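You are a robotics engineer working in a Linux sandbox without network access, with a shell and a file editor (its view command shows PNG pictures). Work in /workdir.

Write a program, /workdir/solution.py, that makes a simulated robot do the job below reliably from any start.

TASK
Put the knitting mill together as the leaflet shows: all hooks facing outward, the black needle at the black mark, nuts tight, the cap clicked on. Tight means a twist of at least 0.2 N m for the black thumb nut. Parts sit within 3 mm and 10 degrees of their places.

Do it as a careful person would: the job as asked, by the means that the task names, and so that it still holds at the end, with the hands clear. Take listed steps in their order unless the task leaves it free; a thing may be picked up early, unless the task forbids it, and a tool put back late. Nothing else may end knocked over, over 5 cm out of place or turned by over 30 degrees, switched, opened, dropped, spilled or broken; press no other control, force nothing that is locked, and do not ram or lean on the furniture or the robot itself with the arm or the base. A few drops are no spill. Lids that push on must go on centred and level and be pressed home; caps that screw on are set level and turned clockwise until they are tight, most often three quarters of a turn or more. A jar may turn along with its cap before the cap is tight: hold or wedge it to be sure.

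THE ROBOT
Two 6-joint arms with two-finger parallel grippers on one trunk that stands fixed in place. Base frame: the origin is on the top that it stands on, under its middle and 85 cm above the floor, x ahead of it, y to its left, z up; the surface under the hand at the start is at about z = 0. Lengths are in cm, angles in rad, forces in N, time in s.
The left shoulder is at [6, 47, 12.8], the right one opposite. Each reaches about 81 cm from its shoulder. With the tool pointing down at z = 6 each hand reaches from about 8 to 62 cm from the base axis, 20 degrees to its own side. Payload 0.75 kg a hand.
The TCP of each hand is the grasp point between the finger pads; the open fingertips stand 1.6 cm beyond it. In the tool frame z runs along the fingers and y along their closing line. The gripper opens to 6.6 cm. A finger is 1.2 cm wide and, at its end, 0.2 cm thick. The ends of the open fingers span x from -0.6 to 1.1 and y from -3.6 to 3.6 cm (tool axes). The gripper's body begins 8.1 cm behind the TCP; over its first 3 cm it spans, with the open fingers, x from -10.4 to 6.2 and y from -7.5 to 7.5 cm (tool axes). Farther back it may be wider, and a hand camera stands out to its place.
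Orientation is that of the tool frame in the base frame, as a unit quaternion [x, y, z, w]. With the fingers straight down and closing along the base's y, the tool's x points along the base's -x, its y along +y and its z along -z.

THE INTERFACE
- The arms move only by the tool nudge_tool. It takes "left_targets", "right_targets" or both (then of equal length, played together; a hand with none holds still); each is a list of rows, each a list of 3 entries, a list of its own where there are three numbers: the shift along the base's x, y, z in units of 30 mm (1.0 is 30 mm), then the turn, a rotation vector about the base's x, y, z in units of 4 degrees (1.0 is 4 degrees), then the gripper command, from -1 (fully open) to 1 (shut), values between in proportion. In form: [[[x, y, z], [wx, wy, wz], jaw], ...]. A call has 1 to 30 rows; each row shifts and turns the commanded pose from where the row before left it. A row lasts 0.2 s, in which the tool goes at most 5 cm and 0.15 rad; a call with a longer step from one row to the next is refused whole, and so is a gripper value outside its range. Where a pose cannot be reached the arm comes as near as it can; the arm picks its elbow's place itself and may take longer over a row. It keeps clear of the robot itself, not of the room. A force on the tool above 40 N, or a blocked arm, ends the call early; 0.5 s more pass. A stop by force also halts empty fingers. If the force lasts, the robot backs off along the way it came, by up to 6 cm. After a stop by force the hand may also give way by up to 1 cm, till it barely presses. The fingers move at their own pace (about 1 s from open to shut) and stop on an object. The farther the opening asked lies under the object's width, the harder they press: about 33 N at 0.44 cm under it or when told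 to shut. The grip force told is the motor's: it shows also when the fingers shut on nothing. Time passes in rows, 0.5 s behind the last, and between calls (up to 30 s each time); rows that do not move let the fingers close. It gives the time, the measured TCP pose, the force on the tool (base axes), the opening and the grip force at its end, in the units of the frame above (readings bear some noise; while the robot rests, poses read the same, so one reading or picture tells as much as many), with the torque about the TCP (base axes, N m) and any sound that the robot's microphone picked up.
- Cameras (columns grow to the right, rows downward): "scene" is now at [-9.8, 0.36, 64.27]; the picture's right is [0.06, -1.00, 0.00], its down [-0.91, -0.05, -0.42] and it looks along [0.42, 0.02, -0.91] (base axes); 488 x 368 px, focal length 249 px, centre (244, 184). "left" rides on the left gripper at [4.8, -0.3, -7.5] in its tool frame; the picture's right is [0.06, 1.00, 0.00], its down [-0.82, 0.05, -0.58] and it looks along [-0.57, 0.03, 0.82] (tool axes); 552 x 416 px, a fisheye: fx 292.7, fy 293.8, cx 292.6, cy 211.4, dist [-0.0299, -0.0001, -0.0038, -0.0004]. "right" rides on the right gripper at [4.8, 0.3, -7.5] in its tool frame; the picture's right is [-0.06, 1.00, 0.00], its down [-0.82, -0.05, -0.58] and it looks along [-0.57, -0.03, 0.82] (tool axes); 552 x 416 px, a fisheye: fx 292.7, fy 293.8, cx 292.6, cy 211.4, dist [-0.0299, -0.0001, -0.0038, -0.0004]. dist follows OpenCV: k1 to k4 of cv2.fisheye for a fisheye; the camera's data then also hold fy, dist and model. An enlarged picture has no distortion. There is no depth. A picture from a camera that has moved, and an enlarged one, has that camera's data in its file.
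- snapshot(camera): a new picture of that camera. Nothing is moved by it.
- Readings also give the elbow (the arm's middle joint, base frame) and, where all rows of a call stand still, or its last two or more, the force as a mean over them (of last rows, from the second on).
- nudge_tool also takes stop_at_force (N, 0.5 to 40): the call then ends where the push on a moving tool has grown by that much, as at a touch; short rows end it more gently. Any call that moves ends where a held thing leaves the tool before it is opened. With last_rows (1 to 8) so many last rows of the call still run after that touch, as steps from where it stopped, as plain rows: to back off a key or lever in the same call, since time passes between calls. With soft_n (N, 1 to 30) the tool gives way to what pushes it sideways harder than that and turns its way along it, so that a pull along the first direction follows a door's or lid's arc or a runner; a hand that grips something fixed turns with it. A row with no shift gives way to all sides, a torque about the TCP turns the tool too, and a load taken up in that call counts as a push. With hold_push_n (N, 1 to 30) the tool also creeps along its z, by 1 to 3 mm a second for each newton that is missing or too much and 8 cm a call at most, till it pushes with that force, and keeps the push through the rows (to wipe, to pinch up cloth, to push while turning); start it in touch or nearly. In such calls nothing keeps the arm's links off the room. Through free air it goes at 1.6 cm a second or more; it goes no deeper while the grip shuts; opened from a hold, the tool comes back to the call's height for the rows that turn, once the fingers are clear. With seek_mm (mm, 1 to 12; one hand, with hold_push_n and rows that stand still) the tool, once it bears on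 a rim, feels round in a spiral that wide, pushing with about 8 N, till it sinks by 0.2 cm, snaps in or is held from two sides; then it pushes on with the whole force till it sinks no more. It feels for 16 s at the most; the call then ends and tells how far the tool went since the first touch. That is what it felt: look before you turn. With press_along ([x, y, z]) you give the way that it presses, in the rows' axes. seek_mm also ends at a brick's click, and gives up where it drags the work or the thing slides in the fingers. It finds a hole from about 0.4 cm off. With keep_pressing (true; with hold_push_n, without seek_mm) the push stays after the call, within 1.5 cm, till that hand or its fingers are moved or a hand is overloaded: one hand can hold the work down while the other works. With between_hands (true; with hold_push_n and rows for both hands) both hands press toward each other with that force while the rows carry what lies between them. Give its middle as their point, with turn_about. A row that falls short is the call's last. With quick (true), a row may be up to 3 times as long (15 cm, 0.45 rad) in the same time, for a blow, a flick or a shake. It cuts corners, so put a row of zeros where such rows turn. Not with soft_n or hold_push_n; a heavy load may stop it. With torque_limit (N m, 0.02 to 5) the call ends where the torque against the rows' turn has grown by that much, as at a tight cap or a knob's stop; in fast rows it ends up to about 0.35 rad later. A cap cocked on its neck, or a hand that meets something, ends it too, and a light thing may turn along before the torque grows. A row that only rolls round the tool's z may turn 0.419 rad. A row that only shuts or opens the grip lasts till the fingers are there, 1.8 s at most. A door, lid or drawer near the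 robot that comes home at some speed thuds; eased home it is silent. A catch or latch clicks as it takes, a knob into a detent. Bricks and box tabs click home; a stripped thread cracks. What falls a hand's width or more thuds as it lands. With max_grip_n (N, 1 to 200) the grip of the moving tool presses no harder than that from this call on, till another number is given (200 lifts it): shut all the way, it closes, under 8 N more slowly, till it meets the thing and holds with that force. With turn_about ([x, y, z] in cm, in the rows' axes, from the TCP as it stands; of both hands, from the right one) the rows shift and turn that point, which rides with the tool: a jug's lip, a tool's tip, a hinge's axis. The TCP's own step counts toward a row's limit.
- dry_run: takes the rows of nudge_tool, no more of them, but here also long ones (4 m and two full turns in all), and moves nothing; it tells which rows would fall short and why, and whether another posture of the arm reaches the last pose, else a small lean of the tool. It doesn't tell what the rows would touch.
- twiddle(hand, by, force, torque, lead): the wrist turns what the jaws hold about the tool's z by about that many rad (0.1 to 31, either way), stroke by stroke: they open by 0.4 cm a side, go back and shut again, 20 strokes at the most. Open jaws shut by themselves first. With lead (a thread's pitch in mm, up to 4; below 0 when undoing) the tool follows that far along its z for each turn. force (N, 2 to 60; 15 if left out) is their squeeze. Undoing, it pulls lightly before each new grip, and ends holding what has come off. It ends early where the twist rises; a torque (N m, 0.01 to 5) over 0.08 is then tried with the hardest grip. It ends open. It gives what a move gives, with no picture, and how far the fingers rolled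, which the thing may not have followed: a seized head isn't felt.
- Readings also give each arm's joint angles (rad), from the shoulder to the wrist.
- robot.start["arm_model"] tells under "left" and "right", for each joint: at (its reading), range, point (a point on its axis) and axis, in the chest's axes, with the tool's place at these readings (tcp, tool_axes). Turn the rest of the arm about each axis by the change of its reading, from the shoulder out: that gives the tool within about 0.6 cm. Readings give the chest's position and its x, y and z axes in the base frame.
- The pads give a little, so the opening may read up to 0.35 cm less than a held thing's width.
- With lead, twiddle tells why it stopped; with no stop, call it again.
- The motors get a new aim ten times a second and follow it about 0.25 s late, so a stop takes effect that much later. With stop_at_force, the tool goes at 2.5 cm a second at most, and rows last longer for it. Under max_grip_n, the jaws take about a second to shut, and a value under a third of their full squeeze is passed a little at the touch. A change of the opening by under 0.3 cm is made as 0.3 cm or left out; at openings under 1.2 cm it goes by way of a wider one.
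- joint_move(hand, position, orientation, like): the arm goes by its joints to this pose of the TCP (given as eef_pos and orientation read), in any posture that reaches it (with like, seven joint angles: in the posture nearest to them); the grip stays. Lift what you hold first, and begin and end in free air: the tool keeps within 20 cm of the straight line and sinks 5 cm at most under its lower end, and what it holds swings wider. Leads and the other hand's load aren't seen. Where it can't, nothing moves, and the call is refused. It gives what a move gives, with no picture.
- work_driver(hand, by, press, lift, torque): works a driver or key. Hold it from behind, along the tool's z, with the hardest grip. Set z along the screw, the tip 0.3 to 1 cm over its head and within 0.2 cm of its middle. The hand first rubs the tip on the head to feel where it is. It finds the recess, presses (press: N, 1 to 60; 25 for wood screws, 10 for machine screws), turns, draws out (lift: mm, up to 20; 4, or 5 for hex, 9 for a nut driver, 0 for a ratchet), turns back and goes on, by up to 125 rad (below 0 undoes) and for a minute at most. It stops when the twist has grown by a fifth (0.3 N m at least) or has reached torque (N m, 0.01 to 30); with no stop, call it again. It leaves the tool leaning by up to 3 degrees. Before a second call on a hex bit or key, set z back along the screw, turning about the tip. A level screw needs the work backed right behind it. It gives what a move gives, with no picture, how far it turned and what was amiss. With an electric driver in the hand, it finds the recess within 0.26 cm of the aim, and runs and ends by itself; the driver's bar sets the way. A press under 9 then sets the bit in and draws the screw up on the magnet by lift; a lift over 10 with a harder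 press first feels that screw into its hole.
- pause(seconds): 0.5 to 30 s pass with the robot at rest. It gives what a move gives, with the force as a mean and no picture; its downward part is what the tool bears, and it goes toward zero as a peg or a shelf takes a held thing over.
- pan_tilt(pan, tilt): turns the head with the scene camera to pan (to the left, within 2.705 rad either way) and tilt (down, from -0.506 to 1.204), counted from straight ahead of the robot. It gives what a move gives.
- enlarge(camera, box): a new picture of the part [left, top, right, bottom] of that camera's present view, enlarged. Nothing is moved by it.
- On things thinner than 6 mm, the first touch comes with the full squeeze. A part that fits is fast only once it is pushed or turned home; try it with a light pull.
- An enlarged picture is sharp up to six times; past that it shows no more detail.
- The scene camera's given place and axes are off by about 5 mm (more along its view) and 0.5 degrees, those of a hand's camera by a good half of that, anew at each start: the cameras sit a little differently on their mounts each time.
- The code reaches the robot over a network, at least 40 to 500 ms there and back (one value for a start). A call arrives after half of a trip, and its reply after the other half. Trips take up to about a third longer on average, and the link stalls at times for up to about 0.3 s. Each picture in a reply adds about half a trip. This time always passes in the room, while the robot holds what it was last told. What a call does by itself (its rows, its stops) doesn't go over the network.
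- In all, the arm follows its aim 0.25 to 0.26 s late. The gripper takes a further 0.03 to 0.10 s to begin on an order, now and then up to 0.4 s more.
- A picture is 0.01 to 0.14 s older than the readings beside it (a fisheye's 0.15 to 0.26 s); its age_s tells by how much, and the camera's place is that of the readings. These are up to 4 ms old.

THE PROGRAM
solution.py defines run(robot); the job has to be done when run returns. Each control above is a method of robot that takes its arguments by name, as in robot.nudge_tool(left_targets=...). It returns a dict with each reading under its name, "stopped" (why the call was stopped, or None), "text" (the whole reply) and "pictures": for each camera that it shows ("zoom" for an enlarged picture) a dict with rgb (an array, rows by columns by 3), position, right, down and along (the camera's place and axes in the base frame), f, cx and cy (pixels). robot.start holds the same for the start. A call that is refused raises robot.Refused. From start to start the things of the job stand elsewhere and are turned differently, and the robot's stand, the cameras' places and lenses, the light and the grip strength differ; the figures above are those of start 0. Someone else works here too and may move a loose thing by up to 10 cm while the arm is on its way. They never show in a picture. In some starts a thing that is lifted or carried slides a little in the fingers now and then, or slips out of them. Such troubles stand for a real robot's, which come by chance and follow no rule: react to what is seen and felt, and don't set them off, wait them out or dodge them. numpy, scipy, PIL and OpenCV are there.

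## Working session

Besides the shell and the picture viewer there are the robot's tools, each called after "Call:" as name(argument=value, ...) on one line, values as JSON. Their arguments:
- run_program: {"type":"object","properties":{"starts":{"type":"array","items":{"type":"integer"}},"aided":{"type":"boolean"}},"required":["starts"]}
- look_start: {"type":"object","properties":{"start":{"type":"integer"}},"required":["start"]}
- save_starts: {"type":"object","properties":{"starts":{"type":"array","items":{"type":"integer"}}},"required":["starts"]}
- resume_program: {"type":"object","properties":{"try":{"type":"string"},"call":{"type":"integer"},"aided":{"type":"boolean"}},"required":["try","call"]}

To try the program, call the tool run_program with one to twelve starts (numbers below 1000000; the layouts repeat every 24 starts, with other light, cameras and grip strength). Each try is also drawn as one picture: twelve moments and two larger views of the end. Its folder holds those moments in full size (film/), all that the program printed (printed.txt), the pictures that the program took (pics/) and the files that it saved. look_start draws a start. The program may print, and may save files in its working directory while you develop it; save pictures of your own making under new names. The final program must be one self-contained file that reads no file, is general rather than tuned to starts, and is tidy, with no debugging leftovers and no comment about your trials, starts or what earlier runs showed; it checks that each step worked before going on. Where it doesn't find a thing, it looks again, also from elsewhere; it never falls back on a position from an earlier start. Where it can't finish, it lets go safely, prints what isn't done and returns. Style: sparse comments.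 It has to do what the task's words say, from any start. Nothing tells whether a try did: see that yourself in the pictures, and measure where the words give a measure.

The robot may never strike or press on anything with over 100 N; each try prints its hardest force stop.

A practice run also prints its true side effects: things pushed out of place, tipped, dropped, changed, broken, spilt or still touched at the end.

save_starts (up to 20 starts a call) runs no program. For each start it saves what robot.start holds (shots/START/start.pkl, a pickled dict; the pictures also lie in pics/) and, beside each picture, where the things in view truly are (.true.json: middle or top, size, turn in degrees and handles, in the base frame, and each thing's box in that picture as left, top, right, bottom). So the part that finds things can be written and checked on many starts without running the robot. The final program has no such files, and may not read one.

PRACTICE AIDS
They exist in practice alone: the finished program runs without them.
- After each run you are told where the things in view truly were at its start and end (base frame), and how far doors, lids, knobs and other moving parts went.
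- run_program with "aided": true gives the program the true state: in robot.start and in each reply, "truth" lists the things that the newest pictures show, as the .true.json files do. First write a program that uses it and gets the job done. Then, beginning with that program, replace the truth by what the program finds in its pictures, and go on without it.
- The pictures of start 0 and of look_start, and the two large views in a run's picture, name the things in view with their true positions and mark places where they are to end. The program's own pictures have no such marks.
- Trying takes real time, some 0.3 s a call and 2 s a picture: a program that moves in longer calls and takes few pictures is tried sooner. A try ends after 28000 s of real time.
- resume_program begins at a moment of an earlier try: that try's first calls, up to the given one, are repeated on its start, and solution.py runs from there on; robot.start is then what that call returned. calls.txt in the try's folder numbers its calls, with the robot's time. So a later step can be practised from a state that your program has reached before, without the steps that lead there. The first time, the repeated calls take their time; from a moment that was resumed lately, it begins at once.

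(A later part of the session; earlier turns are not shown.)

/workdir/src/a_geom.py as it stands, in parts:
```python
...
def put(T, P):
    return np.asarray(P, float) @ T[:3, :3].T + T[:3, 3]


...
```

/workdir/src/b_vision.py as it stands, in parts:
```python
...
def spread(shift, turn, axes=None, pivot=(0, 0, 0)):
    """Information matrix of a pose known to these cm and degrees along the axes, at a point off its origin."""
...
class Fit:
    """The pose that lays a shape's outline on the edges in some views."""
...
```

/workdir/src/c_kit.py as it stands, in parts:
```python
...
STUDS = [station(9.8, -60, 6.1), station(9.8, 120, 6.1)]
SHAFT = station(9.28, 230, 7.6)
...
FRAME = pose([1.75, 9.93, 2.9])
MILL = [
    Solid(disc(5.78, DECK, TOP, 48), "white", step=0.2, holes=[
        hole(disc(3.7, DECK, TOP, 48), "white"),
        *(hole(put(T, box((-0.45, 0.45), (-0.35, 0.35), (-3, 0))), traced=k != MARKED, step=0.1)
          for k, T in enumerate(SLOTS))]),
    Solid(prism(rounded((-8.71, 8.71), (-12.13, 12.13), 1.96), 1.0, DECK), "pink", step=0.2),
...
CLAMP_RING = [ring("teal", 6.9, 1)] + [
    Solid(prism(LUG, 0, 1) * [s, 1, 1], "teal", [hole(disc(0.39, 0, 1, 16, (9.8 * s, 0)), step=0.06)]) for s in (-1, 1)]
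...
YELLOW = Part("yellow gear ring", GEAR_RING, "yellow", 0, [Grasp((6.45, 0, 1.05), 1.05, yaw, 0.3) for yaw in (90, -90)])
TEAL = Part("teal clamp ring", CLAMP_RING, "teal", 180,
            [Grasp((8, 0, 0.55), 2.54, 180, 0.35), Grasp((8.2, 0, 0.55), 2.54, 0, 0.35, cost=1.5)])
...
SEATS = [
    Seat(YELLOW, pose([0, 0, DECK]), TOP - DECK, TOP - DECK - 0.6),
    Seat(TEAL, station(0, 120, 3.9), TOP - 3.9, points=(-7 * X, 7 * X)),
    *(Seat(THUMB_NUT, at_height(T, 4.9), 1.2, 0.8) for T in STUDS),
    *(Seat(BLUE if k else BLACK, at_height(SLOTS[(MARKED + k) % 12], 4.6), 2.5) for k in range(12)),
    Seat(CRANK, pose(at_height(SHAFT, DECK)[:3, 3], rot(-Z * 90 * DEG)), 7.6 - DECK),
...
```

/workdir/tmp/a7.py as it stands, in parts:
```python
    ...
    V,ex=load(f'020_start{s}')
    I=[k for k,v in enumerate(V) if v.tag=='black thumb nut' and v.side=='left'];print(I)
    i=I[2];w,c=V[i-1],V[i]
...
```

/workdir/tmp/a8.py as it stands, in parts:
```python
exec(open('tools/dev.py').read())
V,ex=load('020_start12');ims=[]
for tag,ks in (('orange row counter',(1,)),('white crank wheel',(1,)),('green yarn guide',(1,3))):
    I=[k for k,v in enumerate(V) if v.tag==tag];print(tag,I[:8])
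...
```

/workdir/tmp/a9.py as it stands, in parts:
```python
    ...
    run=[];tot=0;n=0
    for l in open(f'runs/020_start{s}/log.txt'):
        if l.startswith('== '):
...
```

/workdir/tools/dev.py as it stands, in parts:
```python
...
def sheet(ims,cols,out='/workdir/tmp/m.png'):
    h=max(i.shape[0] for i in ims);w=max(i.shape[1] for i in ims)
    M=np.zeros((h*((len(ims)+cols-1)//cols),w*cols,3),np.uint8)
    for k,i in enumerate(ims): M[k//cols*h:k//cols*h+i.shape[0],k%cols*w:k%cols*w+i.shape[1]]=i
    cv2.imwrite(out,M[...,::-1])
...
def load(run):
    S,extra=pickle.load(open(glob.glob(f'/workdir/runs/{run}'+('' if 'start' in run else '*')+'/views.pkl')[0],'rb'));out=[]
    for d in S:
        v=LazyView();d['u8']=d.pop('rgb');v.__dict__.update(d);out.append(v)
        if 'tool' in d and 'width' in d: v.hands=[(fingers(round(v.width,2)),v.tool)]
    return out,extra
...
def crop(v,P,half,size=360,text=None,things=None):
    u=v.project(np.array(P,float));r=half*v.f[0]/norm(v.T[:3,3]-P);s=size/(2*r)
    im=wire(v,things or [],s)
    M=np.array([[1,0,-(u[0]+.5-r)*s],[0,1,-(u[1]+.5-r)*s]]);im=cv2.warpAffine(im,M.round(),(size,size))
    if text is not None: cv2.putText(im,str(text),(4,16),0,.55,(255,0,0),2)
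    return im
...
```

```bash
cd /workdir && for s in 0 2 4 6 10 12; do grep -m2 "^  check" runs/020_start$s/log.txt | tr -s ' ' | paste -sd'|'; done; tail -22 runs/020_start12/log.txt | cut -c1-120 | grep -v "^   \["; cat > tmp/a10.py <<'E'
exec(open('tools/dev.py').read())
ims=[]
for s in (6,10):
    V,ex=load(f'020_start{s}');M=ex['mill']
    t=[v for v in V if v.tag=='teal clamp ring'][-1]
    w=[v for v in V if v.tag=='white crank wheel'][-1]
    n=[v for v in V if v.tag=='wide' and v.side=='left']
    f=Fit([t],MILL,M,spread(1,2),[(CLAMP_RING,M@SEATS[1].T)],(14,9,6,4,2.5,2)).T
    ims+=[crop(t,put(f,STUDS[0][:3,3]),2,400),crop(w,put(M,SHAFT[:3,3]),2,400)]
    g=[v for v in V if v.tag=='black thumb nut' and v.side=='left'][1];wv=V[V.index(g)-1]
    ims+=[crop(wv,put(M,FRAME[:3,3]),3,400),crop([v for v in V if v.tag=='orange row counter'][-1],put(M,FRAME[:3,3]),3,400)]
    del V
sheet(ims,4)
E
python3 tmp/a10.py
```

```text
 check 0.64 0.33 [-1. 1.1 4.6 4. 2.1 0.8]| check 0.72 0.36 [-0.9 1.5 -0.5 -0.4 0.3 0.3]
 check 0.67 0.34 [ 0.2 1. 1.3 0.6 -0.4 1.2]| check 0.81 0.48 [-0.2 0.8 -0.1 -0. 0.4 0.3]
 check 0.65 0.36 [-0. -0.7 2.5 0.8 0.9 1.3]| check 0.77 0.43 [ 0. 0.2 0.4 -0.4 0.5 0.2]
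 check 0.72 0.44 [ 0.2 -0.4 4.3 2.8 0.4 0.9]| check 0.70 0.33 [-0. -0.2 -1.1 -0.3 0.4 0.4]
 check 0.67 0.33 [-0.1 -0.7 2.9 1.1 1.5 -0.4]| check 0.79 0.44 [-0.1 0.1 -0.3 -0.2 0.1 -0. ]
 check 0.69 0.38 [-0.4 2.3 3.8 6.3 2.6 -0.3]| check 0.73 0.36 [ 0. 0.1 0.9 -0.2 0.7 0.3]
   lower 0.85 [ 1.7 -3.4 20.2 -1.4 -0.7  0.1] [5.7, -7.0, 20.4] []
!! the green yarn guide does not go in t 2378.2 call 1543 [[], []]
    sink 0.5 [[0.1, -0.0, 4.5]] [-0.  -0.2 -0. ]
    sink 0.0 [[0.4, -0.8, -0.7]] [-0.1 -0.2  0. ]
    sink 0.0 [[0.3, -0.1, -2.1]] [ 0.   0.1 -0. ]
   lower 1.70 [-1.   0.5 17.3 -0.1 -0.  -0.5] [0.5, -1.4, 5.8] []
   lower 1.00 [ 0.1  0.1 10.5  0.1  0.1 -0.3] [1.1, -3.2, 5.4] []
   lower 0.40 [ 0.1 -0.5  3.8  0.1  0.2 -0.1] [1.3, -1.4, 5.1] []
   lower 0.00 [-0.3  0.1  0.   0.   0.2  0. ] [1.4, -2.4, 5.3] []
  track 0.61 [ 0.3 -0.5  0.   0.  -0.  -0.1]
  rack 0.36 [11.39 22.78] uuauuu
  rack 0.42 [ 11.15 -23.62] uuuuuu
  spot green yarn guide 0.84 [35.17 14.8   4.73]
green yarn guide [330.  151.5   8.8   0.2  -0.4  18.8]
DONE 8 t 2413.6 calls 1562
```

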